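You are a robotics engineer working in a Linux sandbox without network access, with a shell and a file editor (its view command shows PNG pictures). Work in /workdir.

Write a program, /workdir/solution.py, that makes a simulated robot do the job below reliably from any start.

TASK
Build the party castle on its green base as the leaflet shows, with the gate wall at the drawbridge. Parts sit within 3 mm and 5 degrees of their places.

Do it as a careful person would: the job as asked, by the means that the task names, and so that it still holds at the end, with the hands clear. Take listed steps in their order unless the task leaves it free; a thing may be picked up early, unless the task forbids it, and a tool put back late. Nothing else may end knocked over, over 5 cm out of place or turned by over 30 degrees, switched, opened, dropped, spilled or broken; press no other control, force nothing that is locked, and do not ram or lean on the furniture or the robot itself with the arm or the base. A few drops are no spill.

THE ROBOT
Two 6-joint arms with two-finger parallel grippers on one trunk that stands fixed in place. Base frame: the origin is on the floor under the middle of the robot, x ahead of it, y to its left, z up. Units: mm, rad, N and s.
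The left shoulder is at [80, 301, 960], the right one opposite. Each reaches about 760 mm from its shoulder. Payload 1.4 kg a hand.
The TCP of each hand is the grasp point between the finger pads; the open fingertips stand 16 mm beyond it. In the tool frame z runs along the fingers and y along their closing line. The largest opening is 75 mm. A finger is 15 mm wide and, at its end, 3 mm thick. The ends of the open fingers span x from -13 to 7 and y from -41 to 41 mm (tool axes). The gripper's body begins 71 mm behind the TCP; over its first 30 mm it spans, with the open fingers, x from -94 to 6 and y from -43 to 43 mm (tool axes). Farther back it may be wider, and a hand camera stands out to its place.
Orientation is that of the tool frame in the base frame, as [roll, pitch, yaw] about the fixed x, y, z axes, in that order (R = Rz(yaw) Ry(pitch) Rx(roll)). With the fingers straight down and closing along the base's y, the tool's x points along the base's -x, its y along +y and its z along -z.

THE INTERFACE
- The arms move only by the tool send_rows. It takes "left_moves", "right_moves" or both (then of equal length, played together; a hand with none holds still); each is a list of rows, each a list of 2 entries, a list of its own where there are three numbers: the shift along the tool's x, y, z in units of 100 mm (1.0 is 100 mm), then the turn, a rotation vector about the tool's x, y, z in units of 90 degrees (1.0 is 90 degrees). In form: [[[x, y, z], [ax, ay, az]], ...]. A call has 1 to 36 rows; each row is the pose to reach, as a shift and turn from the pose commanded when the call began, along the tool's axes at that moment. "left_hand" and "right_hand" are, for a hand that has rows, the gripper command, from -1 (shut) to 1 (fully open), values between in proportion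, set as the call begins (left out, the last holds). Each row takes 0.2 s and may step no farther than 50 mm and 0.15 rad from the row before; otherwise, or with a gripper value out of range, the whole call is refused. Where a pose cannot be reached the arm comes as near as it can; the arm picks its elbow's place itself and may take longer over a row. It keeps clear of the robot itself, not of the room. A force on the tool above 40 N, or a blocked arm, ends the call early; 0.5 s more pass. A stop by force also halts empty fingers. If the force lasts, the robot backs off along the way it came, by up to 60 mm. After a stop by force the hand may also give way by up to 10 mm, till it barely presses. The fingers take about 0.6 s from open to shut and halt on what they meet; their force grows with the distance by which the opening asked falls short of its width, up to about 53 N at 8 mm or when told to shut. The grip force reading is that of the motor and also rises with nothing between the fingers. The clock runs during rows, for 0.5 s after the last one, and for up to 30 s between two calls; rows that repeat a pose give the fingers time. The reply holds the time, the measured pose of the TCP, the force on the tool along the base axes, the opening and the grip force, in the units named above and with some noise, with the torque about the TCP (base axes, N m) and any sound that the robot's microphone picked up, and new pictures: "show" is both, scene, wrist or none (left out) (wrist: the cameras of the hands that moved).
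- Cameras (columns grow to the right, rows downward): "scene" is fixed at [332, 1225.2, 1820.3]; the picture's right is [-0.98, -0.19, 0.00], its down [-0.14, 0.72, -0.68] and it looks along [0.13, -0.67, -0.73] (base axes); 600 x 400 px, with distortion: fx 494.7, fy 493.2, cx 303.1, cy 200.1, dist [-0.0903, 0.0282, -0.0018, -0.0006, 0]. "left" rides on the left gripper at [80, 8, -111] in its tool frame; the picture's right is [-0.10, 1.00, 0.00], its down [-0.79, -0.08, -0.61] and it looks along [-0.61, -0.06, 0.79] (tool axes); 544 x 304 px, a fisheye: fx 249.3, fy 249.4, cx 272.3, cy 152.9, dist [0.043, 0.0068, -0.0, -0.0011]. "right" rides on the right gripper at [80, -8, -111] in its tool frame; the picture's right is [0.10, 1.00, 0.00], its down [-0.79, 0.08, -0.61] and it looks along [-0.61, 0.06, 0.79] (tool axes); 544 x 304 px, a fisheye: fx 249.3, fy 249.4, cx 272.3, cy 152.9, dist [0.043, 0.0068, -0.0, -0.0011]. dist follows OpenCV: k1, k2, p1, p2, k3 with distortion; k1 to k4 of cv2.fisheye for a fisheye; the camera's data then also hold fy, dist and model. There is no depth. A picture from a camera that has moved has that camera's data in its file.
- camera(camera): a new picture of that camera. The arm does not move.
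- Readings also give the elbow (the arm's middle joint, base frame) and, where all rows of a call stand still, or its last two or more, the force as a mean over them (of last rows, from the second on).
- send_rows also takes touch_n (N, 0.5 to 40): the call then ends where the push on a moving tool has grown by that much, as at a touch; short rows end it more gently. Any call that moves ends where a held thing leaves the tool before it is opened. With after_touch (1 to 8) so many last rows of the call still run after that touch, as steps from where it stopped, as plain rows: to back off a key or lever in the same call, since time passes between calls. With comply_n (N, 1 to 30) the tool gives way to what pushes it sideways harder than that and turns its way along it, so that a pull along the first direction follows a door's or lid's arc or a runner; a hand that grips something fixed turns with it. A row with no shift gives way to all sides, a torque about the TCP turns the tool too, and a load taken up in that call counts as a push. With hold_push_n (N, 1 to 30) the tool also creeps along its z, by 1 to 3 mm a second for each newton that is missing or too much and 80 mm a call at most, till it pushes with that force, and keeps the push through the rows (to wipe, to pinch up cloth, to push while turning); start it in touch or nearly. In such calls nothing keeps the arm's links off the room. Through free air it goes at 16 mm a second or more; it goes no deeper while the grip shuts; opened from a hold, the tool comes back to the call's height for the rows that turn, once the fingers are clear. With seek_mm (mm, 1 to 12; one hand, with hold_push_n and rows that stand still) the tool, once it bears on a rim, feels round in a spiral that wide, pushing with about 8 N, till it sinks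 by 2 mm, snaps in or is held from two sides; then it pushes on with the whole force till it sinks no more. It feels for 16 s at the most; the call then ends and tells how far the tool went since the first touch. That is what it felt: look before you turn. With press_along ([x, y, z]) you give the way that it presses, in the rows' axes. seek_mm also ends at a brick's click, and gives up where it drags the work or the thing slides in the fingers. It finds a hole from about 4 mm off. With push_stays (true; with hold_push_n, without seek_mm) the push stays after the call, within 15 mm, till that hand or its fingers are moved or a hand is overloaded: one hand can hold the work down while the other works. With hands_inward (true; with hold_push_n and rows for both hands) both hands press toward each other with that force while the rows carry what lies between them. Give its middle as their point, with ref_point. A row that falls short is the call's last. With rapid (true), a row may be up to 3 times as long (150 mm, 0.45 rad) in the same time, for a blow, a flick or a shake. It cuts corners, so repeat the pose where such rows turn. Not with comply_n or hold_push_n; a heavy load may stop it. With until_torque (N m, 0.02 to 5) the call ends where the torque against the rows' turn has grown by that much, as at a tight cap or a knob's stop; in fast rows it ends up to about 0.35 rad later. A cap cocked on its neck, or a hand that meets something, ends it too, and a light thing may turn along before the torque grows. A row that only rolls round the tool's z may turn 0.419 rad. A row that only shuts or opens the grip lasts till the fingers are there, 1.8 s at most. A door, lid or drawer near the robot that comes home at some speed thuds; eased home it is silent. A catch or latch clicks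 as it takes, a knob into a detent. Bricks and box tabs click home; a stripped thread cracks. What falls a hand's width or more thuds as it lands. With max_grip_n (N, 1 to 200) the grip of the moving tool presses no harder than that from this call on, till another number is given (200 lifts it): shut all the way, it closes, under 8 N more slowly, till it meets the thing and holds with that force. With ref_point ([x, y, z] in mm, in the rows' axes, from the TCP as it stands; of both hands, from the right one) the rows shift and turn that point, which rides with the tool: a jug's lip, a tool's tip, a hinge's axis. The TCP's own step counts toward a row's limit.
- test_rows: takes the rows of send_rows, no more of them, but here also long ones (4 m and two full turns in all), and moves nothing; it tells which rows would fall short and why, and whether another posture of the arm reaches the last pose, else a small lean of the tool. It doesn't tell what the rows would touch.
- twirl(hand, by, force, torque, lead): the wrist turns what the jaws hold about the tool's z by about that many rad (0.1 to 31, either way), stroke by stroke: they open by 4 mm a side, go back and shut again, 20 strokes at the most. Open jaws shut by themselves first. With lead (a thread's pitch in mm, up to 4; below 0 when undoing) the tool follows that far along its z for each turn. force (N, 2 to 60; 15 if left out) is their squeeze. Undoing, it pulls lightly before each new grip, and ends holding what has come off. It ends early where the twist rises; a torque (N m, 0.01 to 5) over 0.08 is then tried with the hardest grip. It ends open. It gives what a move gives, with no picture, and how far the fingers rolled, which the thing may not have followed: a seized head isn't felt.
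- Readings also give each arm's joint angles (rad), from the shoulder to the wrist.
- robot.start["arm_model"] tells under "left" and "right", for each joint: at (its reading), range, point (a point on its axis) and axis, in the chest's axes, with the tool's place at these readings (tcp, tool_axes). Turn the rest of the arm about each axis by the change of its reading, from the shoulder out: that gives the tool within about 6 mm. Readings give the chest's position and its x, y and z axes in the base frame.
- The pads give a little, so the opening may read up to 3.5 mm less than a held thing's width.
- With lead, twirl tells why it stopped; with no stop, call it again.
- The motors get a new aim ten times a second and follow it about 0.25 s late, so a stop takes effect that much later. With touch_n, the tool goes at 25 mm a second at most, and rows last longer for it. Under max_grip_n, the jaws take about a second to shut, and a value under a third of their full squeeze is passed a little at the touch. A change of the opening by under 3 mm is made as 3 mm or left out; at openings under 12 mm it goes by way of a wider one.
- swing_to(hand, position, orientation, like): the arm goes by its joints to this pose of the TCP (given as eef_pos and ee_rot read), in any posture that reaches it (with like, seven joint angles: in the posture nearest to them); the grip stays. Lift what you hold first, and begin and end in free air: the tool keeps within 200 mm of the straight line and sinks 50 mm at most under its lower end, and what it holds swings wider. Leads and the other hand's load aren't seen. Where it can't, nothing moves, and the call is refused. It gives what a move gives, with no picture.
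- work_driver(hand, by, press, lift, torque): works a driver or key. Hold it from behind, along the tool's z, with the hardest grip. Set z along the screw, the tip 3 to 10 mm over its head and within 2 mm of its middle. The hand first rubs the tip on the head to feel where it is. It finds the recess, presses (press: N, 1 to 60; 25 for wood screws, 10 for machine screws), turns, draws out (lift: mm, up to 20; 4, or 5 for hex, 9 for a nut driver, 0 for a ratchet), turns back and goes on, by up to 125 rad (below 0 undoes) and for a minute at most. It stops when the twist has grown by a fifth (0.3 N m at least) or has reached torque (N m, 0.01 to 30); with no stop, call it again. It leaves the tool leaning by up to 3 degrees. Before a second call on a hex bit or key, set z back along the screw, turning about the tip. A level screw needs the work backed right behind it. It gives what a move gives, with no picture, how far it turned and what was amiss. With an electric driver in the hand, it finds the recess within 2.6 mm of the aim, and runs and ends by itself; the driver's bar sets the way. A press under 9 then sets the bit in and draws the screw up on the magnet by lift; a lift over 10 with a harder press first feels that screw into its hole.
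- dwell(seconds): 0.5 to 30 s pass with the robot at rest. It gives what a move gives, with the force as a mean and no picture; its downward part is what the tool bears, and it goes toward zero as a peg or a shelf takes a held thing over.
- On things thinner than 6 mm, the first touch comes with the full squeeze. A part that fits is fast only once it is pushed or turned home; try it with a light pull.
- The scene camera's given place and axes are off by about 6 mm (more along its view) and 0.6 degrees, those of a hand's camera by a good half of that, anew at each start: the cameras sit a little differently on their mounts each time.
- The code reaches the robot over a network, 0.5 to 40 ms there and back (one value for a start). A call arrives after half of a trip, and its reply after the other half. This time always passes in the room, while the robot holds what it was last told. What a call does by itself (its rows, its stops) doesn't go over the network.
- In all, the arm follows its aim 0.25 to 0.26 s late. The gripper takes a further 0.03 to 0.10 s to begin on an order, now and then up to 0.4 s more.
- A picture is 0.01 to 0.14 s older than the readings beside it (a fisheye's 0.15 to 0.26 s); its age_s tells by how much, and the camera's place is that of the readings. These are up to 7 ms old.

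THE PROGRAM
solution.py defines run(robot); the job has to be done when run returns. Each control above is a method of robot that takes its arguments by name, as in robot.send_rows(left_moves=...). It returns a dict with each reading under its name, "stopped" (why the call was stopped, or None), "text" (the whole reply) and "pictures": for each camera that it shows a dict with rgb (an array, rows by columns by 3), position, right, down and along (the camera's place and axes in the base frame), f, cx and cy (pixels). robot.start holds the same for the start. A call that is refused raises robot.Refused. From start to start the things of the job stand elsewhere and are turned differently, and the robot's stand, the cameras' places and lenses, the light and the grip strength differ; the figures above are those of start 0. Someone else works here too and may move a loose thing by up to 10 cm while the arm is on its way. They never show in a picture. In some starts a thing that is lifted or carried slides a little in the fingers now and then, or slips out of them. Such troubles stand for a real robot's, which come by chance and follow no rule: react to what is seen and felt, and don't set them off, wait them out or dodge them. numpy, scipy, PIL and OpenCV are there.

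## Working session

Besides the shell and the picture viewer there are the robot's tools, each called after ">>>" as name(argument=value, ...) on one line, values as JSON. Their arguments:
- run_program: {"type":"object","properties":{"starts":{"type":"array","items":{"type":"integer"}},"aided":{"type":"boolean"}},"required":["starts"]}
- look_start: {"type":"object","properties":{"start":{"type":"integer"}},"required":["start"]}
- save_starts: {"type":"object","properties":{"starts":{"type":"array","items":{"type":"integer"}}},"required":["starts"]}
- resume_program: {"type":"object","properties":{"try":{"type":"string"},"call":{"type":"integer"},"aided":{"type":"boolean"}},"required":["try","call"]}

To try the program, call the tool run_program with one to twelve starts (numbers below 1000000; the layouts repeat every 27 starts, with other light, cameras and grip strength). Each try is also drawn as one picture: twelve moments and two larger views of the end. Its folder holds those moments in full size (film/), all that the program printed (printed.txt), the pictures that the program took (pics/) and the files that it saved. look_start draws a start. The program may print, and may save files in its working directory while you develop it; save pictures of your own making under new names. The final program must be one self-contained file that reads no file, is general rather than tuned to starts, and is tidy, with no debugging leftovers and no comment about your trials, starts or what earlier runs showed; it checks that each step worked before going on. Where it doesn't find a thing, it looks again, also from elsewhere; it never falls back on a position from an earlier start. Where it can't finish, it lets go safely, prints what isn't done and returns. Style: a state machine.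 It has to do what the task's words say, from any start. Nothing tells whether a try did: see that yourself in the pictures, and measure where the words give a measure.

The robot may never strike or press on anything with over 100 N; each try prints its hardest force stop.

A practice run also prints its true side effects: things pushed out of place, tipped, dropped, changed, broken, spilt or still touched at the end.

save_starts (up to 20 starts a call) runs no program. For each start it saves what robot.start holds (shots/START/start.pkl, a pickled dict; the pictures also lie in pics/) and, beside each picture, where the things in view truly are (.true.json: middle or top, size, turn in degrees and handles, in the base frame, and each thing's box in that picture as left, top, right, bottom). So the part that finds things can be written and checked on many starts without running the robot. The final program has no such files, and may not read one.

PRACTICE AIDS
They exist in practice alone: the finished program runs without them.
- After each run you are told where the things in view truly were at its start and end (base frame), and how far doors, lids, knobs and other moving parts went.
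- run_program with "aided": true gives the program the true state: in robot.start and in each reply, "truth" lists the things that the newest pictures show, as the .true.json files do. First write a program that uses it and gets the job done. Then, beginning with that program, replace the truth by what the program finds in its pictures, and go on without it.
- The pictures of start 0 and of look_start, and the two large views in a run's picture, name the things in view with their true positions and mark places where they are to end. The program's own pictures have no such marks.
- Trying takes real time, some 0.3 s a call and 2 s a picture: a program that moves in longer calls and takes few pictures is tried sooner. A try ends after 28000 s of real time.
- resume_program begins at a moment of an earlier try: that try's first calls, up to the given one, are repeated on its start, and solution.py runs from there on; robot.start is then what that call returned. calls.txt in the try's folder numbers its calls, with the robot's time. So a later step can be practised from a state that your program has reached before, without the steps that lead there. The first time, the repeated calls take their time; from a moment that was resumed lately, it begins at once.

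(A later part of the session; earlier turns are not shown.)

```bash
cd /workdir && cat src/a_geometry.py src/b_shapes.py
```

```text
"""Builds the party castle with two arms and their hand cameras.

Poses are 4 x 4 matrices in the base frame (mm, rad).
"""
import collections
import contextlib
import copy
import functools
import itertools
import math

import cv2
import numpy as np
from scipy.spatial import ConvexHull
from scipy.spatial.transform import Rotation

# ---------------------------------------------------------------- geometry

DEG = math.pi / 180
X, Y, Z = np.eye(3)


def rotation(vector):
    return cv2.Rodrigues(np.asarray(vector, float))[0]


def rotvec(matrix):
    sine = 0.5 * np.array([matrix[2, 1] - matrix[1, 2], matrix[0, 2] - matrix[2, 0], matrix[1, 0] - matrix[0, 1]])
    size, cosine = math.sqrt(sine @ sine), 0.5 * (matrix[0, 0] + matrix[1, 1] + matrix[2, 2] - 1)
    if size < 1e-4:
        return sine if cosine > 0 else Rotation.from_matrix(matrix).as_rotvec()
    return sine * math.atan2(size, cosine) / size


def frame(position=(0, 0, 0), axes=None):
    pose = np.eye(4)
    pose[:3, 3] = position
    if axes is not None:
        pose[:3, :3] = axes
    return pose


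def turn(axis, angle):
    return frame(axes=rotation(axis * angle))


def standing(x, y, z, yaw=0.0):
    return frame((x, y, z), rotation(Z * yaw))


def inverse(pose):
    return frame(-pose[:3, 3] @ pose[:3, :3], pose[:3, :3].T)


def apply(pose, points):
    return np.asarray(points, float) @ pose[:3, :3].T + pose[:3, 3]


def nudge(pose, step):
    """Shifts a pose and turns it about its own origin, both along the outer axes."""
    return frame(pose[:3, 3] + step[:3], rotation(step[3:]) @ pose[:3, :3])


def difference(pose, other):
    """The step that nudges `other` into `pose`."""
    return np.concatenate([pose[:3, 3] - other[:3, 3], rotvec(pose[:3, :3] @ other[:3, :3].T)])


def shifted(pose, shift):
    return frame(shift) @ pose


def norm(vectors):
    return np.sqrt((np.asarray(vectors) ** 2).sum(-1))


def unit(vectors):
    return vectors / (norm(vectors)[..., None] + 1e-12)


def cross(a, b):
    return a[..., [1, 2, 0]] * b[..., [2, 0, 1]] - a[..., [2, 0, 1]] * b[..., [1, 2, 0]]


def wrap(angle, period=2 * math.pi):
    return (angle + period / 2) % period - period / 2


def yaw_of(pose):
    return math.atan2(pose[1, 0], pose[0, 0])


def lean_of(pose):
    return math.acos(min(1.0, max(-1.0, pose[2, 2])))


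def along(start, end, spacing, trim=0.0):
    """Evenly spaced points on a segment."""
    length = norm(end - start)
    trim = min(trim, length / 2)
    count = max(1, round((length - 2 * trim) / spacing))
    shares = (trim + (np.arange(count) + 0.5) * (length - 2 * trim) / count) / length
    return start + shares[:, None] * (end - start)


# ---------------------------------------------------------------- shapes

# Colours as log(red / green) and log(blue / green), how far they may be washed out or deepened
# (as shares of that), how far they may stray sideways, and the range of their brightness.
PAINTS = {
    "green": (-0.66, -0.74, 0.45, 2.5, 0.30, 10, 300),
    "brown": (0.52, -0.42, 0.65, 2.0, 0.20, 10, 300),
    "purple": (0.42, 0.76, 0.45, 2.0, 0.22, 10, 300),
    "blue": (-0.60, 0.52, 0.50, 2.5, 0.25, 10, 300),
    "pink": (0.55, 0.28, 0.50, 2.0, 0.17, 30, 300),
    "yellow": (0.15, -1.05, 0.62, 2.0, 0.20, 45, 300),
    "gold": (0.15, -1.05, 0.33, 2.0, 0.24, 40, 300),  # yellow as it may look at a glancing angle
    "wood": (0.17, -0.40, 0.62, 1.6, 0.11, 45, 300),
    "cream": (0.05, -0.15, 0.15, 1.75, 0.10, 55, 300),
    "ivory": (0.05, -0.15, 0.0, 2.6, 0.13, 45, 300),  # cream as it may look near the wooden table
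    "violet": (0.42, 0.76, 0.08, 2.0, 0.26, 10, 300),  # purple as a small patch of it may look
    "grey": (-0.03, 0.07, -0.4, 3.5, 0.10, 48, 300),
    "stone": (-0.10, 0.0, -0.7, 2.2, 0.16, 38, 300),  # grey as it may look in shade and in the light of its neighbours
    "black": (0.01, -0.01, -12.0, 12.0, 0.15, -10, 95),
    "board": (0.19, -0.07, 0.3, 2.0, 0.10, 15, 130),
}
PAINT_NAMES = list(PAINTS)
PAINT_TABLE = np.array(list(PAINTS.values()), np.float32)
OUTLINE, DARKER = -1, -2  # what lies beyond an edge, where that is not a paint


class Solid:
    """A convex piece of a thing."""

    def __init__(self, corners, paint=None, bevel=0.0):
        self.corners = np.asarray(corners, float)
        self.paint, self.bevel = paint, bevel
        self.hull = ConvexHull(self.corners)
        self.planes = np.unique(self.hull.equations.round(5), axis=0)

    def edges(self):
        """Yields the ends of each edge and the normals of its two faces."""
        hull = self.hull
        for i, neighbours in enumerate(hull.neighbors):
            for k, j in enumerate(neighbours):
                first, second = hull.equations[i, :3], hull.equations[j, :3]
                if j > i and first @ second < 0.9999:
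                    yield *self.corners[np.delete(hull.simplices[i], k)], first, second

    def skin(self, spacing):
        """Points all over the surface, with their normals."""
        points, normals = [], []
        for simplex, plane in zip(self.hull.simplices, self.hull.equations):
            a, b, c = self.corners[simplex]
            n = math.ceil(max(norm(a - b), norm(b - c), norm(c - a)) / spacing * 1.5)
            shares = np.array([(i, j, n - i - j) for i in range(n + 1) for j in range(n + 1 - i)]) / n
            points.append(shares @ [a, b, c])
            normals.append(np.tile(plane[:3], (len(shares), 1)))
        points, normals = np.vstack(points), np.vstack(normals)
        kept = np.unique(np.round(points / spacing), axis=0, return_index=True)[1]
        return points[kept], normals[kept]


def box(xs, ys, zs, paint=None, bevel=0.0):
    return Solid(list(itertools.product(xs, ys, zs)), paint, bevel)


def circle(radius, z, count):
    return [(radius * math.cos(a), radius * math.sin(a), z) for a in np.arange(count) * 2 * math.pi / count]


def turned(profile, count, paint=None):
    return Solid([corner for radius, z in profile for corner in circle(radius, z, count)], paint)


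class Mark:
    """Lines on a face, running anticlockwise round a patch of paint, or with that paint on their left."""

    def __init__(self, corners, normal, inside, beyond, closed=True):
        corners = np.asarray(corners, float)
        self.lines = list(zip(corners, np.roll(corners, -1, 0)))[:None if closed else -1]
        self.normal, self.inside, self.beyond = np.asarray(normal, float), inside, beyond


class Shape:
    """A rigid thing: solids that hide and obstruct, and the edges by which it is found in pictures."""

    def __init__(self, solids, marks=(), spacing=2.5, hull=None, motley=False):
        """The outline is that of the painted solids, or that of `hull` if one is given; `motley` ones show against each other."""
        self.solids, self.motley = solids, motley
        self.corners = np.vstack([solid.corners for solid in solids])
        self.centre = (self.corners.min(0) + self.corners.max(0)) / 2
        self.radius = norm(self.corners - self.centre).max()
        self.planes = np.vstack([solid.planes for solid in solids]).astype(np.float32)
        self.starts = np.cumsum([0] + [len(solid.planes) for solid in solids[:-1]])
        rows = []
        for solid in [hull] if hull else solids:
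            if solid.paint:
                rows += [self.edge_rows(a, b, first, second, solid.bevel, solid.paint, OUTLINE, spacing)
                         for a, b, first, second in solid.edges()]
        for mark in marks:
            rows += [self.edge_rows(a, b, mark.normal, mark.normal, 0, mark.inside, mark.beyond, spacing)
                     for a, b in mark.lines]
        self.edges = np.vstack(rows) if rows else np.zeros((0, 15))

    @staticmethod
    def edge_rows(start, end, first, second, bevel, inside, beyond, spacing):
        points = along(start, end, spacing, 1.0)
        paints = [PAINT_NAMES.index(paint) if paint in PAINTS else paint for paint in (inside, beyond)]
        common = np.concatenate([unit(end - start), first, second, [bevel], paints])
        return np.hstack([points, np.tile(common, (len(points), 1))])

    def distance(self, points):
        """How far points lie outside (a little short near corners); negative inside."""
        heights = self.planes[:, :3] @ np.asarray(points, np.float32).T + self.planes[:, 3:]
        return np.maximum.reduceat(heights, self.starts).min(0)

    def hides(self, eye, points, grow=0.0):
        """Whether the shape, grown by so much, lies between the eye and each point."""
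        rays = points - eye
        share = np.clip((rays @ (self.centre - eye)) / (rays * rays).sum(1), 0, 1)
        near = norm(eye + share[:, None] * rays - self.centre) < self.radius + 2 * abs(grow)
        hidden = np.zeros(len(points), bool)
        if near.any():
            height = (self.planes[:, :3] @ eye + self.planes[:, 3] - grow).astype(np.float32)[:, None]
            slope = self.planes[:, :3] @ rays[near].astype(np.float32).T
            crossing = -height / np.where(abs(slope) < 1e-6, 1e-6, slope)
            enter = np.maximum.reduceat(np.where(slope <= -1e-6, crossing, 0), self.starts)
            leave = np.minimum.reduceat(np.where(slope <= -1e-6, 1, crossing), self.starts)
            hidden[near] = (np.maximum(enter, 0) < np.minimum(leave, 1)).any(0)
        return hidden

    def visible_edges(self, eye):
        """Edge points that the eye sees: places, directions, outward directions and the paints on both sides.
        A flat face that is seen almost edge on mirrors the room, and its far edges are left out."""
        rays = unit(self.edges[:, :3] - eye)
        first, second = (self.edges[:, 6:9] * rays).sum(1), (self.edges[:, 9:12] * rays).sum(1)
        outline = self.edges[:, 14] == OUTLINE
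        glancing = (np.minimum(first, second) > -0.08) & ((self.edges[:, 6:9] * self.edges[:, 9:12]).sum(1) < 0.5)
        kept = np.where(outline, (first * second < 0) & ~glancing, first < -0.2) & (abs((self.edges[:, 3:6] * rays).sum(1)) < 0.96)
        rows, rays, outline = self.edges[kept], rays[kept], outline[kept]
        normals = rows[:, 6:9] + rows[:, 9:12]
        outward = unit(cross(rays, rows[:, 3:6]))
        outward[outline] *= np.sign((outward * normals).sum(1))[outline, None]
        points = rows[:, :3] + rows[:, 12:13] * (outward - normals)
        beside = rows[:, :3] + 1.0 * outward + (0 if self.motley else 400) * rays
        kept = ~self.hides(eye, np.where(outline[:, None], beside, points - 1.5 * rays))
        return points[kept], rows[kept, 3:6], outward[kept], rows[kept, 13:15].astype(int)


def rectangle(xs, ys, z=0.0):
    return [(xs[0], ys[0], z), (xs[1], ys[0], z), (xs[1], ys[1], z), (xs[0], ys[1], z)]


# The castle as the leaflet shows it, in the frame of the base's top; the drawbridge points along -y.
SOCKETS = [(-70, -65), (70, -65), (70, 75), (-70, 75)]
SOCKET_HALF, SOCKET_DEPTH, BASE_HEIGHT = 22.7, 8.0, 18.0
TOWER_HALF, TOWER_HEIGHT, PEG_HEIGHT = 22.0, 100.0, 10.0
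GROOVE_HALF, GROOVE_DEPTH = 4.0, 6.0
WINDOW_MIDDLE, WINDOW_HALF, WINDOW_HEIGHTS = 13.0, 3.0, (66.0, 84.0)
WALL_HALF, WALL_THICK, WALL_HEIGHT, GATE_HEIGHT = 53.0, 6.0, 62.0, 78.0
MERLON, MERLON_HEIGHT = 106 / 7, 8.0
ROOF_RADIUS, ROOF_SKIRT, ROOF_HEIGHT, ROOF_TOP, ROOF_HOLE = 27.0, 13.0, 54.0, 6.75, 3.8
POLE_RADIUS, FLAG_HEIGHT, PENNANT_LENGTH, PENNANT_HEIGHT = 2.5, 62.0, 34.5, 22.0

# The boards that the walls and the flags come on, in frames on the table under their middles.
BOARD_HEIGHT, BOARD_ROW = 9.0, (-93, -31, 31, 93)
RACK_PLACES = [standing(x, 55, BOARD_HEIGHT, -math.pi / 2) for x in BOARD_ROW]
STAND_PLACES = [standing(x, -80, 7, -math.pi / 2) for x in BOARD_ROW]

# The leaflet leans back from its lower edge, which lies along y; it is known by two of its green pictures.
PAGE = turn(Y, 30 * DEG) @ turn(Z, -math.pi / 2) @ turn(X, math.pi / 2)
PAGE_PATCHES = [rectangle((106.5, 195), (15, 109)), [(-197, 188, 0), (-143, 162, 0), (-106, 193, 0), (-158, 213, 0)]]


def base_shape():
    marks = [Mark(rectangle((x - SOCKET_HALF, x + SOCKET_HALF), (y - SOCKET_HALF, y + SOCKET_HALF))[::-1],
                  Z, "green", DARKER) for x, y in SOCKETS]
    marks.append(Mark(np.roll(rectangle((-18, 18), (-108.5, -69)), -1, 0), Z, "brown", "green", closed=False))
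    xs, ys, heights = (-105, 105), (-110, 110), (-BASE_HEIGHT, 0)
    (left, front), (right, back) = SOCKETS[0], SOCKETS[2]

    def strips(low, first, second, high):
        return [(low, first - SOCKET_HALF), (first + SOCKET_HALF, second - SOCKET_HALF), (second + SOCKET_HALF, high)]

    solids = [box(xs, ys, (-BASE_HEIGHT, -SOCKET_DEPTH))]
    solids += [box(strip, ys, heights) for strip in strips(xs[0], left, right, xs[1])]
    solids += [box(xs, strip, heights) for strip in strips(ys[0], front, back, ys[1])]
    return Shape(solids, marks, spacing=3.5, hull=box(xs, ys, heights, "green", 0.5))


def tower_shape():
    core, heights = TOWER_HALF - GROOVE_DEPTH, (0, TOWER_HEIGHT)
    top = TOWER_HEIGHT + PEG_HEIGHT
    solids = [box((-core, core), (-core, core), heights),
              turned([(6, TOWER_HEIGHT), (6, top - 1.5), (4.5, top)], 16)]
    marks = []
    for x, y in itertools.product((-1, 1), repeat=2):
        solids.append(box((x * GROOVE_HALF, x * TOWER_HALF), (y * GROOVE_HALF, y * TOWER_HALF), heights, "ivory", 0.5))
    for quarter in range(4):
        face = turn(Z, quarter * math.pi / 2) @ frame((0, -TOWER_HALF, 0)) @ turn(X, math.pi / 2)
        for side in (-1, 1):
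            window = rectangle((side * WINDOW_MIDDLE - WINDOW_HALF, side * WINDOW_MIDDLE + WINDOW_HALF), WINDOW_HEIGHTS)
            marks.append(Mark(apply(face, window), face[:3, 2], "violet", "ivory"))
            rim = [(side * GROOVE_HALF, TOWER_HEIGHT - 2, 0), (side * GROOVE_HALF, 2, 0)][::side]
            marks.append(Mark(apply(face, rim), face[:3, 2], "ivory", DARKER, closed=False))
    return Shape(solids, marks)


def wall_shape(height, paint):
    faces, top = (-WALL_THICK / 2, WALL_THICK / 2), height - MERLON_HEIGHT
    solids = [box((-WALL_HALF, WALL_HALF), faces, (0, top), paint, 0.4)]
    for left in np.linspace(-WALL_HALF, WALL_HALF - MERLON, 4):
        solids.append(box((left, left + MERLON), faces, (top - 2, height), paint, 0.4))
    return Shape(solids)


def roof_shape(paint):
    cone = turned([(ROOF_RADIUS, 0), (ROOF_RADIUS, ROOF_SKIRT), (ROOF_TOP, ROOF_HEIGHT)], 40, paint)
    return Shape([cone], [Mark(circle(ROOF_HOLE, ROOF_HEIGHT, 12)[::-1], Z, paint, DARKER)])


def flag_shape():
    outline = [(2, FLAG_HEIGHT - PENNANT_HEIGHT), (PENNANT_LENGTH, FLAG_HEIGHT - PENNANT_HEIGHT / 2), (2, FLAG_HEIGHT)]
    pennant = Solid([(x, y, z) for x, z in outline for y in (-1.5, 1.5)], "gold")
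    return Shape([turned([(POLE_RADIUS, 0), (POLE_RADIUS, FLAG_HEIGHT)], 16, "wood"), pennant], spacing=1.5, motley=True)


def board_shape(fittings):
    return Shape([box((-139, 139), (-134, 134), (0, BOARD_HEIGHT), "board"), *fittings], spacing=5.0)


def leaflet_shape():
    corners = apply(PAGE, rectangle((-210, 210), (0, 297)))
    return Shape([Solid(np.vstack([corners, corners * [1, 1, 0]]))],
                 [Mark(apply(PAGE, patch), PAGE[:3, 2], "green", "cream") for patch in PAGE_PATCHES], spacing=3.0)


SHAPES = {
    "rack": board_shape([box((x - 13, x + 13), (y - 8, y + 8), (0, 21)) for x in BOARD_ROW for y in (20, 90)]),
    "stand": board_shape([box((-115, 115), (-92, -68), (BOARD_HEIGHT, 27), "wood")]), "leaflet": leaflet_shape(),
    "base": base_shape(), "tower": tower_shape(), "flag": flag_shape(),
    "wall": wall_shape(WALL_HEIGHT, "stone"), "gate": wall_shape(GATE_HEIGHT, "pink"),
    "blue roof": roof_shape("blue"), "purple roof": roof_shape("purple"),
}
```

```bash
cd /workdir && cat src/j_planning.py
```

```text
# ---------------------------------------------------------------- grasps and plans

SNUG = 3.5  # the least clearance of a hand at a grasp unless there is no other way, in mm
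BACK_OFF, LIFT, HOVER = 55.0, 34.0, 14.0
FLAG_DEPTH = 21.0

# A way to hold a part: the tool's pose and the point between the pads in the part's frame, the part's width there,
# how much wider the fingers are to open, and how little it is liked.
Grasp = collections.namedtuple("Grasp", "tool pinch width spare cost")


def grasp(pinch, pad, axes, width, spare, cost):
    return Grasp(frame(pinch, axes) @ frame(np.negative(pad)), np.array(pinch, float), width, spare, cost)


def tower_grasps():
    return [grasp((0, 0, height), (-5, 0, 2), tool_axes(0.0, tilt * DEG), 2 * TOWER_HALF, 26,
                  min(((tilt - 20) / 40) ** 2, 5 + abs(tilt) / 60) + abs(72 - height) / 25)
            for height in (84, 72, 56, 42, 28) for tilt in np.arange(-150, 151, 7.5)]


def wall_grasps(height):
    faces = [grasp((x, 0, height - depth), (-3, 0, 7), tool_axes(0.0, tilt * DEG), WALL_THICK, 26,
                   ((tilt - 20) / 40) ** 2 + abs(x) / 25 + (26 - depth) / 16)
             for depth in (13, 26) for x in (-42, -28, -14, 0, 14, 28, 42) for tilt in np.arange(-60, 91, 7.5)]
    flat = rotation(X * math.pi / 2)
    edges = [grasp((x, 0, height / 2), (6 * np.sign(tilt), 0, 14.5), flat @ tool_axes(0.0, tilt * DEG), height, 13, 8)
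             for x in (-30, 30) for tilt in (-30, -15, 0, 15, 30, 45)]
    return faces + edges * (height < FULL_OPENING - 8)


def roof_grasps():
    return [grasp((0, 0, 2.5 + 6 * (abs(math.cos(tilt)) + abs(math.sin(tilt)))), (0, 0, 10), tool_axes(0.0, tilt),
                  2 * ROOF_RADIUS, 21, ((tilt / DEG - 15) / 40) ** 2) for tilt in np.arange(-150, 151, 7.5) * DEG]


def flag_grasps():
    return [grasp((2, 0, 50), (-2, 0, 7), tool_axes(heading, tilt * DEG), 2 * POLE_RADIUS, 24, ((tilt - 20) / 40) ** 2)
            for heading in (0.0, math.pi) for tilt in np.arange(-45, 91, 7.5)]


def skews(axis, most, step, price):
    """Turns by which the fingers may stand askew to a part, which then turns into line as they shut; with their costs."""
    return [(rotation(axis * sign * angle * DEG), price * (angle / most) ** 1.5 + 0.5, angle * DEG)
            for angle in np.arange(step, most + 1, step) for sign in (-1, 1)]


class Handling:
    """How a kind of part may be gripped and put down, and how exactly it has to be brought to its place."""

    def __init__(self, grasps, symmetry, askew, force, play, levers, rests, regrasp, makeshifts=()):
        """`levers` tell how many mm of the play a rad of lean and a rad of turn use up. `rests` are the leans and turns
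        in which it may be set down, and `regrasp` is the cost of that. `makeshifts` are the ways to let it go before
        it is home, each as its lean, its turn, how far it still has to slide, and the cost of that."""
        self.grasps, self.force, self.play, self.rests, self.regrasp = grasps, force, play, rests, regrasp
        self.weights = np.array([1, 1, 1, levers[0], levers[0], levers[1]])
        self.tools = np.array([each.tool for each in grasps])
        self.pinches = np.array([each.pinch for each in grasps])
        self.costs = np.array([each.cost for each in grasps])
        self.openings = np.array([each.width + each.spare for each in grasps])
        self.releases = np.minimum(self.openings, [each.width + 18 for each in grasps])
        self.symmetries = np.array([turn(Z, k * 2 * math.pi / symmetry) for k in range(symmetry)])
        self.skews = [(np.eye(3), 0.0, 0.0), *askew]
        self.makeshifts = [(0, 0, 0, 0.0), *makeshifts]


WALL_MAKESHIFTS = [(0, 0, short, short / 5) for short in (8, 16, 24, 32)] + [
    (sign * lean, 0, short, 5 + 1.5 * lean) for lean, short in ((3, 40), (6, 62), (9, 72)) for sign in (-1, 1)]
FLAG_MAKESHIFTS = [(sign * lean, 0, 0, 1 + lean / 2) for lean in (3, 6) for sign in (-1, 1)] + [
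    (0, sign * angle, 0, 6 + angle / 8) for angle in (20, 40, 60) for sign in (-1, 1)]
TOWER_SKEWS = skews(Z, 24, 12, 3) + skews(X, 30, 10, 4)
TOWER_SKEWS += [(first @ second, 4 + cost + more, max(angle, other)) for first, cost, angle in skews(Z, 24, 12, 3)
                for second, more, other in skews(X, 30, 15, 4)]
SHORT_GRIPS = [(0, 0.0), (12, 3.0)]  # how far the fingers may stop short on a tower, and the cost of that
UPRIGHT = [(0, yaw) for yaw in range(0, 360, 45)]
ROOF_HANDLING = Handling(roof_grasps(), 24, [], 25, 0.8, (15, 0), UPRIGHT[:1], 12)
HANDLING = {
    "tower": Handling(tower_grasps(), 4, TOWER_SKEWS, 30, 0.55, (14, 22),
                      [(0, yaw) for yaw in (0, 30, 60)] + [(90, yaw) for yaw in range(0, 360, 30)], 12),
    "wall": Handling(wall_grasps(WALL_HEIGHT), 2, skews(X, 28, 4, 14), 25, 0.7, (28, 53), UPRIGHT[:4], 60, WALL_MAKESHIFTS),
    "gate": Handling(wall_grasps(GATE_HEIGHT), 2, skews(X, 28, 4, 14), 25, 0.7, (28, 53), UPRIGHT[:4], 60, WALL_MAKESHIFTS),
    "blue roof": ROOF_HANDLING, "purple roof": ROOF_HANDLING,
    "flag": Handling(flag_grasps(), 1, skews(Z, 56, 8, 5), 20, 0.6, (12, 7), UPRIGHT, np.inf, FLAG_MAKESHIFTS),
}


class Slot:
    """A place in the castle: the part's pose in the base's frame, how far above that it enters its socket,
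    grooves or hole, and the places whose parts hold it."""

    def __init__(self, name, kind, pose, depth, supports=()):
        self.name, self.kind, self.pose, self.depth, self.supports = name, kind, pose, depth, supports


CORNERS = ("front left", "front right", "back right", "back left")
TOWER_TOP = TOWER_HEIGHT - SOCKET_DEPTH
TOWERS = [Slot(f"{name} tower", "tower", standing(x, y, -SOCKET_DEPTH), SOCKET_DEPTH) for name, (x, y) in zip(CORNERS, SOCKETS)]
WALLS = [Slot(name, kind, standing(*np.add(SOCKETS[i - 1], SOCKETS[i]) / 2, 0, (i + 1) % 2 * math.pi / 2), TOWER_TOP,
              (TOWERS[i - 1], TOWERS[i]))
         for i, (name, kind) in enumerate([("left wall", "wall"), ("gate", "gate"), ("right wall", "wall"), ("back wall", "wall")])]
ROOFS = [Slot(f"{name} roof", f"{colour} roof", shifted(tower.pose, Z * TOWER_HEIGHT), PEG_HEIGHT, (tower,))
         for name, tower, colour in zip(CORNERS, TOWERS, ("purple", "blue", "purple", "blue"))]
FLAGS = [Slot(f"{name} flag", "flag", shifted(roof.pose, Z * (ROOF_HEIGHT - FLAG_DEPTH)), FLAG_DEPTH, (roof,))
         for name, roof in zip(CORNERS, ROOFS)]
STEPS = [TOWERS, [WALLS[0], *WALLS[2:]], [WALLS[1]], ROOFS, FLAGS]

# A way to let go of a part: its pose then, the heights above that to come down through, and the cost.
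Way = collections.namedtuple("Way", "pose rises cost")


def slot_ways(base, slot):
    for lean, twist, short, cost in HANDLING[slot.kind].makeshifts:
        mouth = base.pose @ slot.pose @ standing(0, 0, slot.depth, twist * DEG)
        top = slot.depth - short + HOVER
        yield Way(mouth @ turn(X, lean * DEG) @ frame(Z * (short - slot.depth)),
                  np.linspace(top, 0, math.ceil(top / 30), endpoint=False), cost)


def backed_off(tools, distance):
    """Tool poses drawn away from a part, half upward and half back along the fingers."""
    poses = np.array(tools)
    poses[..., :3, 3] += distance * unit(Z - poses[..., :3, 2])
    return poses


def ease(arm, bodies, tools, opening, rises, daring=False):
    """The cost of coming to each tool pose, of leaving it, and of rising from it by the given heights; inf if it can't.
    With `daring`, the last margins are given up."""
    costs, index = np.full(len(tools), np.inf), np.arange(len(tools))
    moves = [lambda poses: poses, lambda poses: backed_off(poses, BACK_OFF), lambda poses: backed_off(poses, 20)]
    moves += [functools.partial(shifted, shift=Z * rise) for rise in rises]
    postures, slack = [], np.full(len(tools), 1.0)
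    for move in moves:
        joints = np.full((len(tools), 6), np.nan)
        joints[index] = arm.calibration.backward(move(tools[index]))
        slack[index] = np.minimum(slack[index], arm.calibration.leeway(joints[index]))
        index = index[slack[index] > (-0.05 if daring else -0.02)]
        postures.append(joints)
    space, room = Space(arm, bodies + arm.other.bodies(arm.other.parked), opening), np.full(len(tools), 12.0)
    for joints in postures:
        if len(index):
            room[index] = np.minimum(room[index], space.clearance(joints[index], 12.0))
            index = index[room[index] >= (-2.0 if daring else 1.0)]
    costs[index] = (4 * ((12 - room) / 8.5) ** 2 + 10 * np.maximum(0, SNUG - room)
                    + 3 * np.maximum(0, 1 - slack / 0.3) ** 2 + 800 * np.maximum(0, -slack))[index]
    return costs


class Options:
    """For each arm and each grasp of a part, the cheapest way found to have the hand there."""

    def __init__(self, handling):
        self.handling = handling
        self.costs = np.full((2, len(handling.grasps)), np.inf)
        self.details = {}

    def offer(self, arms, bodies, pose, tools, openings, rises, cost, skew=0.0):
        """Tries tool poses, given in the part's frame, and keeps those that are cheaper than what is known."""
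        poses = pose @ self.handling.symmetries
        for (side, arm), opening in itertools.product(enumerate(arms), np.unique(openings)):
            grasps = np.flatnonzero((openings == opening) & (self.costs[side] > cost))
            if len(grasps):
                tried = (poses[:, None] @ tools[grasps]).reshape(-1, 4, 4)
                costs = cost + ease(arm, bodies, tried, opening, rises).reshape(len(poses), -1)
                for index, best, least in zip(grasps, costs.argmin(0), costs.min(0)):
                    if least < self.costs[side, index]:
                        self.costs[side, index] = least
                        self.details[side, index] = Take(arm, self.handling.grasps[index], poses[best], tools[index],
                                                         opening, max(rises), skew)


# How a part is taken: `pose` is the one of its equivalent poses that `tool` is given in.
Take = collections.namedtuple("Take", "arm grasp pose tool opening lift skew")


def pick_options(arms, bodies, part, lift):
    """The ways to take a part where it is."""
    handling = HANDLING[part.kind]
    options = Options(handling)
    for (short, price), (twist, cost, angle) in itertools.product(SHORT_GRIPS[:1 + (part.kind == "tower")], handling.skews):
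        tools = handling.tools @ frame(-Z * short)
        tools[:, :3, :3] = twist @ tools[:, :3, :3]
        tools[:, :3, 3] = handling.pinches + (tools[:, :3, 3] - handling.pinches) @ twist.T
        openings = np.minimum(handling.openings + 6 * round(9 * math.sin(angle)), FULL_OPENING)
        options.offer(arms, bodies + [part], part.pose, tools, openings, [lift], cost + price, angle)
    return options


def put_options(arms, bodies, kind, ways):
    """The ways to let go of a part; where it then rests freely, they are also ways to take it up again."""
    handling = HANDLING[kind]
    options = Options(handling)
    for way in ways:
        options.offer(arms, bodies, way.pose, handling.tools, handling.releases, way.rises, way.cost)
    return options


def cheapest(first, second):
    """The cost of the best grasp that suits both, and how it is taken."""
    total = first.costs + second.costs + 2 * first.handling.costs
    return total.min(), first.details.get(np.unravel_index(total.argmin(), total.shape))


def best_way(arm, bodies, ways):
    """The best way to let go of what an arm holds, with the one of the equivalent poses that suits it; or None."""
    handling, ways = HANDLING[arm.load.kind], list(ways)
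    poses = np.array([way.pose for way in ways])[:, None] @ handling.symmetries
    costs = np.array([way.cost + ease(arm, bodies, own @ inverse(arm.hold), arm.release, way.rises, daring=True)
                      for way, own in zip(ways, poses)])
    way, symmetry = np.unravel_index(costs.argmin(), costs.shape)
    return ways[way]._replace(pose=poses[way, symmetry]) if np.isfinite(costs.min()) else None


FLAG_SKIN = np.vstack([solid.skin(1.5)[0] for solid in SHAPES["flag"].solids])


def flag_offsets(tools, pose, twist):
    """How far each point of a flag lies from the middle of the fingers, toward the one that would turn it back by `twist`,
    for each tool pose; NaN for points that the pads would pass by."""
    x, y, z = np.moveaxis((apply(pose, FLAG_SKIN) - tools[:, None, :3, 3]) @ tools[:, :3, :3], -1, 0)
    sides = np.sign(twist * tools[:, :3, 1] @ pose[:3, 1])
    return np.where((z < 16) & (x < 6) & (x > -6 - 0.88 * (16 - z)), sides[:, None] * y, np.nan)


def touching(tool, pose, twist):
    """The opening at which a finger meets a flag."""
    return 2 * np.fmax.reduce(flag_offsets(tool[None], pose, twist)[0])


def way_to_turn(arms, bodies, flag, twist):
    """The best place for a hand to turn a flag back by `twist` with one finger, while the other stays clear; or None."""
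    goal = flag.pose @ turn(Z, -twist)
    tools = np.array([goal @ frame((radius, 0, FLAG_HEIGHT - PENNANT_HEIGHT / 2), tool_axes(heading * DEG, tilt * DEG)) @ frame(-Z * 7)
                      for radius in (20, 26) for tilt in range(-45, 91, 15) for skew in range(-60, 61, 10)
                      for heading in (skew, skew + 180)])
    offsets = flag_offsets(tools, goal, twist)
    front, back = np.fmax.reduce(offsets, 1), np.fmin.reduce(offsets, 1)
    levers = np.where(offsets > front[:, None] - 1.5, FLAG_SKIN[:, 0], np.inf).min(1)
    squareness = tools[:, :3, 1] @ goal[:3, 1]
    tools[:, :3, 3] += (np.sign(twist * squareness) * ((front + back) / 2 - 8))[:, None] * tools[:, :3, 1]
    start = np.fmax.reduce(flag_offsets(tools, flag.pose, twist), 1)
    usable = (levers > 10) & (start < FULL_OPENING / 2 - 5)
    tools, costs = tools[usable], (80 / levers + 3 / squareness ** 2 + 2 * tools[:, 2, 2])[usable]
    costs = np.array([costs + ease(arm, bodies + [flag], tools, FULL_OPENING, []) + ease(arm, bodies, tools, 18, []) for arm in arms])
    if not np.isfinite(costs).any():
        return None
    side, best = np.unravel_index(costs.argmin(), costs.shape)
    return Take(arms[side], None, goal, inverse(goal) @ tools[best], FULL_OPENING, 0.0, 0.0)


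def ranked_jobs(now, later):
    """Pairs of a slot and a part, best first, from their costs at present and once the other slots are filled."""
    slots, parts = (list(dict.fromkeys(pair[k] for pair in now)) for k in (0, 1))

    def total(pair):
        others = [slot for slot in slots if slot is not pair[0]]
        spare = [part for part in parts if part is not pair[1]] + [None] * (len(slots) - len(parts))
        return 1.05 * now[pair] + min(sum(later.get(other, 1000) for other in zip(others, order))
                                      for order in itertools.permutations(spare))

    return sorted(now, key=total)


def rough_cost(pick, put):
    """The cost of taking a part to a slot, with a guess at that of setting it down on the way, or of changing hands."""
    picks, puts = np.minimum(pick.costs.min(1), 60), np.minimum(put.costs.min(1), 60)
    return min(cheapest(pick, put)[0], 2.5 * min(pick.handling.regrasp, 100) + min((picks + puts).min(), 25 + picks.min() + puts.min()))


def squared(hold, grasp):
    """A part's pose in the tool frame once the fingers have turned it into line and pushed it to their middle."""
    pinch, normal = apply(hold, grasp.pinch), hold[:3, :3] @ grasp.tool[:3, 1]
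    twist = unit(cross(normal, Y)) * math.acos(min(1.0, normal[1]))
    return frame(pinch * [1, 0, 1], rotation(twist) @ hold[:3, :3]) @ frame(-grasp.pinch)


def nearest_like(pose, kind, other):
    """Of the poses in which a part looks the same, the one nearest to another."""
    return min(pose @ HANDLING[kind].symmetries, key=lambda each: norm(difference(each, other)[3:]))
```

```bash
cd /workdir && cat src/g_driver.py; cat src/f_space.py
```

```text
# ---------------------------------------------------------------- driving an arm

DRAG = np.array([7.5, 21.0, 15.0, 13.0, 11.5, 11.5]) * 1e-3  # how far a moving joint trails its aim
DROOP = np.array([0.0, 3.0, 4.0, 0.0, 0.0, 0.0]) * 1e-3  # how far it hangs beyond its aim in the mean
SWING = np.array([9.5, 0.0, 17.0, -17.0, 17.0, 15.0]) * 1e-3  # the size of the swings that shake a joint loose
SCATTER = np.array([1.8, 0.0, 3.5, 2.0, 1.3, 1.4]) * 1e-3  # how far from its aim a shaken joint comes to rest
SHOULDER, WIND = np.eye(6)[1], 0.026  # the joint that lowers the hand, and the lead with which it just moves
ROW_LIMIT, ROW_SHIFT, ROW_TURN = 36, 48.0, 0.14


class Trouble(Exception):
    """A step did not work, and things may no longer be where they were."""


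class Arm:
    """One arm with its gripper and camera. Postures are true joint angles unless they are named `read` or `aim`."""

    def __init__(self, robot, side):
        self.robot, self.side, self.sign = robot, side, SIDES[side]
        self.note(robot.start)
        self.aim = self.read
        self.adrift = True  # whether the robot may be commanded to another pose than that of the aim
        self.picture = robot.start["pictures"][side]
        self.given_mount = inverse(forward(self.sign, self.read)) @ camera_pose(self.picture)
        self.calibration = Calibration(self.sign, self.given_mount)
        self.parked = backward(self.sign, frame((250, 390 * self.sign, 1020), tool_axes(0.4 * self.sign, 0.1)))
        self.other = None  # the other arm
        self.load = None  # the part in the fingers
        self.hold = self.first_hold = None  # its pose in the tool frame, now and when it was taken
        self.release = None  # the opening at which to let it go

    def note(self, reply):
        axes = Rotation.from_euler("xyz", reply[self.side + "_ee_rot"]).as_matrix()
        self.read = backward(self.sign, frame(reply[self.side + "_eef_pos"], axes))
        self.opening = min(max(reply[self.side + "_grip_width"], 0.0), FULL_OPENING)
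        self.force = np.array(reply[self.side + "_contact_force"])

    @property
    def strain(self):
        return np.clip(self.aim - self.read, -2.5 * DRAG, 2.5 * DRAG)

    @property
    def joints(self):
        return self.calibration.true_joints(self.read, self.strain)

    @property
    def tool(self):
        return self.calibration.forward(self.joints)

    def bodies(self, joints=None, opening=None):
        """The arm as it stands, or as it would in another posture, for what it obstructs and hides."""
        joints = self.joints if joints is None else joints
        tool = self.calibration.forward(joints)
        places = apply(self.calibration.root, links(self.sign, joints)[1])
        return [Body(tool, hand_shape(round(self.opening if opening is None else opening))), Body(tool, wrist_shape(self.sign)),
                *(limb(start, end, radius) for start, end, radius in zip(places, places[1:], LIMB_RADII))]

    def synchronise(self):
        """Makes the pose that the robot is commanded to known, by commanding the one it stands at."""
        tool = forward(self.sign, self.read)
        with contextlib.suppress(self.robot.Refused):
            reply = self.robot.swing_to(hand=self.side, position=tool[:3, 3].tolist(),
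                                        orientation=Rotation.from_matrix(tool[:3, :3]).as_euler("xyz").tolist())
            self.aim, self.adrift = self.read, bool(reply["stopped"])
            self.note(reply)

    def send(self, aims, opening=None, **options):
        """Plays motor aims as rows, filling in more where a step is too long."""
        rows, last = [], self.aim
        for aim in aims:
            step = difference(forward(self.sign, aim), forward(self.sign, last))
            count = math.ceil(max(1.0, 1.04 * norm(step[:3]) / ROW_SHIFT, 1.04 * norm(step[3:]) / ROW_TURN))
            rows += [last + (aim - last) * (k + 1) / count for k in range(count)]
            last = aim
        if opening is not None:
            options[self.side + "_hand"] = float(np.clip(2 * opening / FULL_OPENING - 1, -1, 1))
        for first in range(0, len(rows), ROW_LIMIT):
            batch = np.array(rows[first:first + ROW_LIMIT])
            steps = inverse(forward(self.sign, self.aim)) @ forward(self.sign, batch)
            moves = [[(step[:3, 3] / 100).tolist(), (rotvec(step[:3, :3]) / (math.pi / 2)).tolist()] for step in steps]
            reply = self.robot.send_rows(**{self.side + "_moves": moves}, **options)
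            self.note(reply)
            fault = reply["stopped"] or next((line for line in reply["text"].splitlines() if "out of reach" in line), None)
            self.aim = self.read if fault else batch[-1]
            if self.load:
                self.load.pose = self.tool @ self.hold
            if fault:
                self.adrift = True
                raise Trouble(fault)

    def aim_for(self, joints, way=0.0):
        """The motor aims that bring the joints to these angles when they come moving in this way (-1 to 1 each)."""
        return joints - self.calibration.bias(joints) - DROOP + DRAG * way

    def follow(self, path, pace, **options):
        """Goes along a path at `pace` mm a row (one value, or one for each posture), leading each joint by its drag."""
        gone = travel(self.sign, path)
        pace = np.minimum(pace, 12 + 0.9 * np.minimum(gone, gone[-1] - gone))
        times = np.concatenate([[0], np.cumsum(np.diff(gone) * 2 / (pace[1:] + pace[:-1]))])
        moments = np.linspace(0, times[-1], math.ceil(times[-1]) + 1)
        rows = np.stack([np.interp(moments, times, angles) for angles in path.T], -1)
        ways = np.clip(np.diff(rows, axis=0) / 6e-4, -1, 1)
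        aims = list(self.aim_for(rows[1:], ways))
        self.send(aims + aims[-1:] * 2 + [self.aim_for(rows[-1], 0.6 * ways[-1])], **options)

    def line(self, tool, pace, **options):
        """Takes the tool straight to a pose."""
        start = self.tool
        step = difference(tool, start)
        path = self.calibration.backward(np.array([nudge(start, step * share) for share in np.linspace(0, 1, 9)]))
        if self.calibration.leeway(path).min() < -0.1:
            raise Trouble("a straight move is out of reach")
        self.follow(path, pace, **options)

    def trim(self, tool):
        """Edges the joints that are off toward a pose nearby."""
        goal = self.calibration.backward(tool)
        for _ in range(6):
            miss = np.nan_to_num(goal - self.joints)
            off, way = abs(miss) > [0.0022, 0.002, 0.0025, 0.004, 0.005, 0.01], np.sign(miss)
            if not off.any():
                break
            lead = np.maximum(way * (self.aim + DROOP - self.read), 0.6 * DRAG) + np.clip(0.8 * abs(miss), 0.003, 0.015)
            aim = np.where(off, self.read - DROOP + way * np.minimum(lead, 2.5 * DRAG), self.aim)
            self.send([(self.aim + aim) / 2, aim, aim])

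    def shake_to(self, joints):
        """Comes to a posture from above, with the other joints swinging ever less about it, so that they end unstrained."""
        centre = self.aim_for(joints)
        leads = [-0.03 - WIND] * 3 + list(np.linspace(WIND - 0.03, WIND, 7))
        self.send([centre + SWING * size * (-1) ** (k + 1) + SHOULDER * lead
                   for k, (size, lead) in enumerate(zip(np.linspace(2.4, 0.5, 10), leads))]
                  + [centre + SHOULDER * WIND, centre + SHOULDER * WIND / 2])

    def shake(self, centre, chosen):
        """Shakes only the chosen joints to new aims; friction holds the others."""
        centre = np.where(chosen, centre, self.aim)
        self.send([centre + SWING * chosen * size * (-1) ** (k + 1) for k, size in enumerate(np.linspace(1.9, 0.6, 16))]
                  + [centre] * 2)

    def dip(self, angle):
        """Lowers the hand by the shoulder alone, and presses a little if it doesn't get there."""
        goal, start = self.read[1] + angle, self.aim + SHOULDER * (self.read - DROOP - self.aim)
        self.send([start + SHOULDER * (WIND + angle * share) for share in (0.25, 0.5, 0.75, 1, 1)])
        for _ in range(3):
            if goal - self.read[1] > 0.0025:
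                self.send([self.aim + SHOULDER * min(goal - self.read[1], 0.008)] * 2)

    def slopes(self):
        """How the held part's pose changes with each joint's angle."""
        poses = self.calibration.forward(self.joints + 1e-4 * np.vstack([np.zeros(6), np.eye(6)])) @ self.hold
        return np.array([difference(pose, poses[0]) for pose in poses[1:]]).T * 1e4

    def dipped(self, height):
        """The angle of the dip that brings the held part to a height, and the part's pose then."""
        angle, rate, back = 0.0, self.slopes()[2, 1], inverse(self.tool) @ self.load.pose
        for _ in range(4):
            pose = self.calibration.forward(self.joints + SHOULDER * angle) @ back
            angle += (height - pose[2, 3]) / rate
        return angle, pose

    def grip(self, opening, rows=4, **options):
        self.send([self.aim] * rows, opening, **options)

    def gripper(self):
        """The hand as its own camera has it."""
        return Body(inverse(self.calibration.mount), hand_shape(round(self.opening)))

    def camera(self, joints):
        return Camera(self.picture, self.calibration.forward(joints) @ self.calibration.mount, self.gripper(), TRUNK)

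    def look(self):
        self.picture = self.robot.camera(camera=self.side)["pictures"][self.side]
        view = View(self.picture, self.calibration.camera(self.read, self.strain), self.gripper(), TRUNK + self.other.bodies())
        view.arm, view.read, view.strain = self, self.read, self.strain
        return view


def finest_step(slopes, miss, play):
    """Which of the light joints to shake, and by how much, so that the least is left of a miss when the shoulder has dipped.
    Each joint that is shaken adds its scatter. None if they can't make up for the miss."""
    plans = []
    for swing, pitch, roll, twist in list(itertools.product((False, True), repeat=4))[1:]:
        chosen = np.array([swing, False, False, pitch, roll, twist])
        used = slopes * (chosen + SHOULDER)
        step = np.linalg.solve(used.T @ used + 4 * np.eye(6), -used.T @ miss)
        left = used @ step + miss
        plans.append((left @ left + ((used * SCATTER) ** 2).sum(), abs(left).max(), chosen, step * chosen))
    usable = [plan for plan in plans if plan[1] < 0.75 * play and abs(plan[3]).max() < 0.04]
    return min(usable, key=lambda plan: plan[0])[2:] if usable else (None, None)


# ---------------------------------------------------------------- free space

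ROOMY = 22.0  # the clearance that free moves keep, in mm
CRUISE = 865.0  # long moves stay above this height if they can, clear of things that have been moved unseen
LIMB_RADII = (40, 46, 42, 42)
TOUCH = 3.0  # fingertips may come so much nearer to the table and the boards than to other things
TABLE_TOP = Body(frame((0, 0, TABLE - TOUCH)), Shape([box((-500, 1500), (-1500, 1500), (-100, 0))]))
TRUNK = [Body(np.eye(4), Shape([box((-200, 172), (-436, 436), (700, 864)), box((-200, 40), (-170, 170), (700, 1250))]))] + [
    Body(frame(hub(sign)), Shape([turned([(52, -120), (52, 45)], 12)])) for sign in SIDES.values()]


def clustered(balls, size=32):
    """Splits balls (x, y, z, radius) into equally long groups of near neighbours."""
    if len(balls) <= size:
        return [balls[np.arange(size) % len(balls)]]
    order = np.argsort(balls[:, np.ptp(balls[:, :3], axis=0).argmax()], kind="stable")
    half = size * math.ceil(len(balls) / size / 2)
    return clustered(balls[order[:half]], size) + clustered(balls[order[half:]], size)


def skin_balls(solids, spacing, radius):
    points = np.vstack([solid.skin(spacing)[0] for solid in solids])
    return np.column_stack([points, np.full(len(points), radius)])


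@functools.lru_cache(maxsize=None)
def hand_balls(sign, opening):
    """The hand as groups of balls: fine at the fingertips, coarser and with more to spare farther back."""
    solids = hand_shape(opening).solids
    pieces = [(solids[i:i + 1], spacing, radius) for finger in (0, 4)
              for i, spacing, radius in ((finger, 4.5, 0), (finger + 1, 7, 2), (finger + 2, 11, 4), (finger + 3, 13, 5))]
    pieces += [(solids[8:], 15, 6), (wrist_shape(sign).solids[:1], 24, 9), (wrist_shape(sign).solids[1:], 14, 5)]
    return np.array([group for piece in pieces for group in clustered(skin_balls(*piece))])


@functools.lru_cache(maxsize=None)
def part_balls(shape):
    return np.array(clustered(skin_balls([Solid(shape.corners)], 9, 0)))


class Space:
    """Tells how far a hand, what it holds and its arm are from a set of bodies."""

    def __init__(self, arm, bodies, opening, load=None):
        """`load` is the held part as a body in the tool frame."""
        self.arm, self.bodies = arm, bodies
        self.balls = hand_balls(arm.sign, 3 * math.ceil(min(opening, FULL_OPENING) / 3))
        if load:
            held = part_balls(load.shape).copy()
            held[..., :3] = apply(load.pose, held[..., :3])
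            self.balls = np.vstack([self.balls, held])
        self.centres = (self.balls[..., :3].min(1) + self.balls[..., :3].max(1)) / 2
        self.radii = (norm(self.balls[..., :3] - self.centres[:, None]) + self.balls[..., 3]).max(1)

    def hand_clearance(self, tools, bodies, most):
        """The least distance of the hand from some bodies for each of some tool poses, up to `most`."""
        least = np.full(len(tools), most, float)
        centres = self.centres @ tools[:, :3, :3].transpose(0, 2, 1) + tools[:, None, :3, 3]
        low, high = centres.min(1) - self.radii.max() - most, centres.max(1) + self.radii.max() + most
        for body in bodies:
            corners = body.corners
            near = np.flatnonzero((low < corners.max(0)).all(1) & (high > corners.min(0)).all(1) & (least > -10))
            if not len(near):
                continue
            rough = body.distance(centres[near].reshape(-1, 3)).reshape(len(near), -1) - self.radii
            poses, groups = np.nonzero(rough < least[near, None])
            if len(poses):
                poses, balls = near[poses], self.balls[groups]
                points = balls[..., :3] @ tools[poses, :3, :3].transpose(0, 2, 1) + tools[poses, None, :3, 3]
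                np.minimum.at(least, poses, (body.distance(points.reshape(-1, 3)).reshape(len(poses), -1) - balls[..., 3]).min(1))
        return least

    def clearance(self, postures, most=ROOMY):
        """The same for postures, with the forearm too; the hand keeps off the robot's own body as the readings have it."""
        postures = np.asarray(postures)
        calibration = self.arm.calibration
        tools, places = links(self.arm.sign, postures - calibration.offsets)
        least = np.minimum(self.hand_clearance(calibration.forward(postures), self.bodies, most), self.hand_clearance(tools, TRUNK, most))
        shoulder, elbow, pitch, roll, motor = np.moveaxis(places, 1, 0)
        beads = np.stack([elbow + (pitch - elbow) * share for share in np.linspace(0, 1, 8)] + [(pitch + roll) / 2, motor], 1)
        low, high = beads.min((0, 1)) - LIMB_RADII[1] - most, beads.max((0, 1)) + LIMB_RADII[1] + most
        for body in self.bodies:
            corners = body.corners
            if (low < corners.max(0)).all() and (high > corners.min(0)).all():
                distances = body.distance(beads.reshape(-1, 3)).reshape(len(beads), -1)
                least = np.minimum(least, distances.min(1) - LIMB_RADII[1])
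        centres = self.centres @ tools[:, :3, :3].transpose(0, 2, 1) + (tools[:, :3, 3] - shoulder)[:, None]
        upper = (elbow - shoulder)[:, None]
        shares = np.clip((centres * upper).sum(2) / UPPER_ARM ** 2, 0, 1)
        return np.minimum(least, (norm(centres - shares[..., None] * upper) - self.radii).min(1) - LIMB_RADII[0] - 5)


def travel(sign, postures):
    """How far the hand has gone at each posture of a path, in mm, with turns counted by the hand's far end."""
    tools = forward(sign, postures)
    cosines = ((tools[1:, :3, :3] * tools[:-1, :3, :3]).sum((1, 2)) - 1) / 2
    steps = np.maximum(norm(np.diff(tools[:, :3, 3], axis=0)), 330 * np.arccos(np.clip(cosines, -1, 1)))
    return np.concatenate([[0], np.cumsum(steps + 1e-9)])


def filled(sign, postures, spacing):
    """A path through the postures in even steps of the joints."""
    path = [postures[0]]
    for start, end in itertools.pairwise(postures):
        count = math.ceil(travel(sign, np.linspace(start, end, 5))[-1] / spacing)
        path += list(np.linspace(start, end, count + 1)[1:])


def stride(postures, start):
    """A rough measure of the way from `start` to each posture, in mm."""
    return norm((postures - start) * [450, 450, 350, 280, 250, 250])


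def route(space, start, goal, chance):
    """A path between two postures and its clearances, or None; it may begin and end close to things."""
    sign, calibration = space.arm.sign, space.arm.calibration
    first, last = space.clearance([start, goal])

    def raised(posture, height):
        return np.maximum(posture - np.array([0, 1.0, 0.25, -0.6, 0, 0]) * height / 450, LOWEST + 0.02)

    def drawn_in(posture):
        return np.concatenate([posture[:1], space.arm.parked[1:4], posture[4:]])

    ends = calibration.forward(np.array([start, goal]))
    lowest = (space.centres @ ends[:, 2, :3].T + ends[:, 2, 3] - space.radii[:, None]).min(0)
    wanted = np.maximum(CRUISE - lowest, 0) * (norm(ends[0, :2, 3] - ends[1, :2, 3]) > 120)
    heights = sorted(itertools.product((0, 45, 100, 170), repeat=2), key=lambda pair: abs(pair - 1.15 * wanted).sum())
    detours = [[raised(start, up), raised(goal, down)] for up, down in heights]
    detours += [[raised(start, up), drawn_in(start), drawn_in(goal), raised(goal, up)] for up in (60, 150)]
    detours += [[via + chance.normal(0, 0.05 + k / 600, 6) for via in detours[chance.integers(1, len(detours))]]
                for k in range(250)]
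    for vias in detours:
        if calibration.leeway(np.array(vias)).min() < min(0, *calibration.leeway(np.array([start, goal]))):
            continue
        path = filled(sign, [start, *vias, goal], 14)
        gone = travel(sign, path)
        needed = np.minimum(ROOMY, np.minimum(first + 0.12 * gone, last + 0.12 * (gone[-1] - gone))) - 1.5
        if (space.clearance(path[2::5]) >= needed[2::5]).all() if len(path) > 2 else True:
            clearances = space.clearance(path, 2 * ROOMY)
            if (clearances >= needed).all():
                return path, clearances
    return None


def lookouts(arm, target, nearest, farthest, chance, count=4000):
    """Random postures that have a point in clear view above the fingers, and the camera's place in each."""
    mount = arm.calibration.mount
    bearing = math.atan2(*(target - hub(arm.sign))[1::-1])
    axes = tool_axes(bearing + chance.uniform(-2, 2, count), chance.uniform(-45, 65, count) * DEG)
    axes = axes @ turns(0, chance.uniform(-0.5, 0.5, count))
    spots = unit(np.column_stack([chance.uniform(-0.55, 0.55, count), chance.uniform(-0.45, -0.1, count), np.ones(count)]))
    eyes = target - (axes @ mount[:3, :3] @ spots[..., None])[..., 0] * chance.uniform(nearest, farthest, (count, 1))
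    tools = np.tile(np.eye(4), (count, 1, 1))
    tools[:, :3, :3], tools[:, :3, 3] = axes, eyes - axes @ mount[:3, 3]
    postures = arm.calibration.backward(tools)
    kept = (arm.calibration.leeway(postures) > 0.08) & (eyes[:, 2] > target[2])
    return postures[kept], eyes[kept]
```

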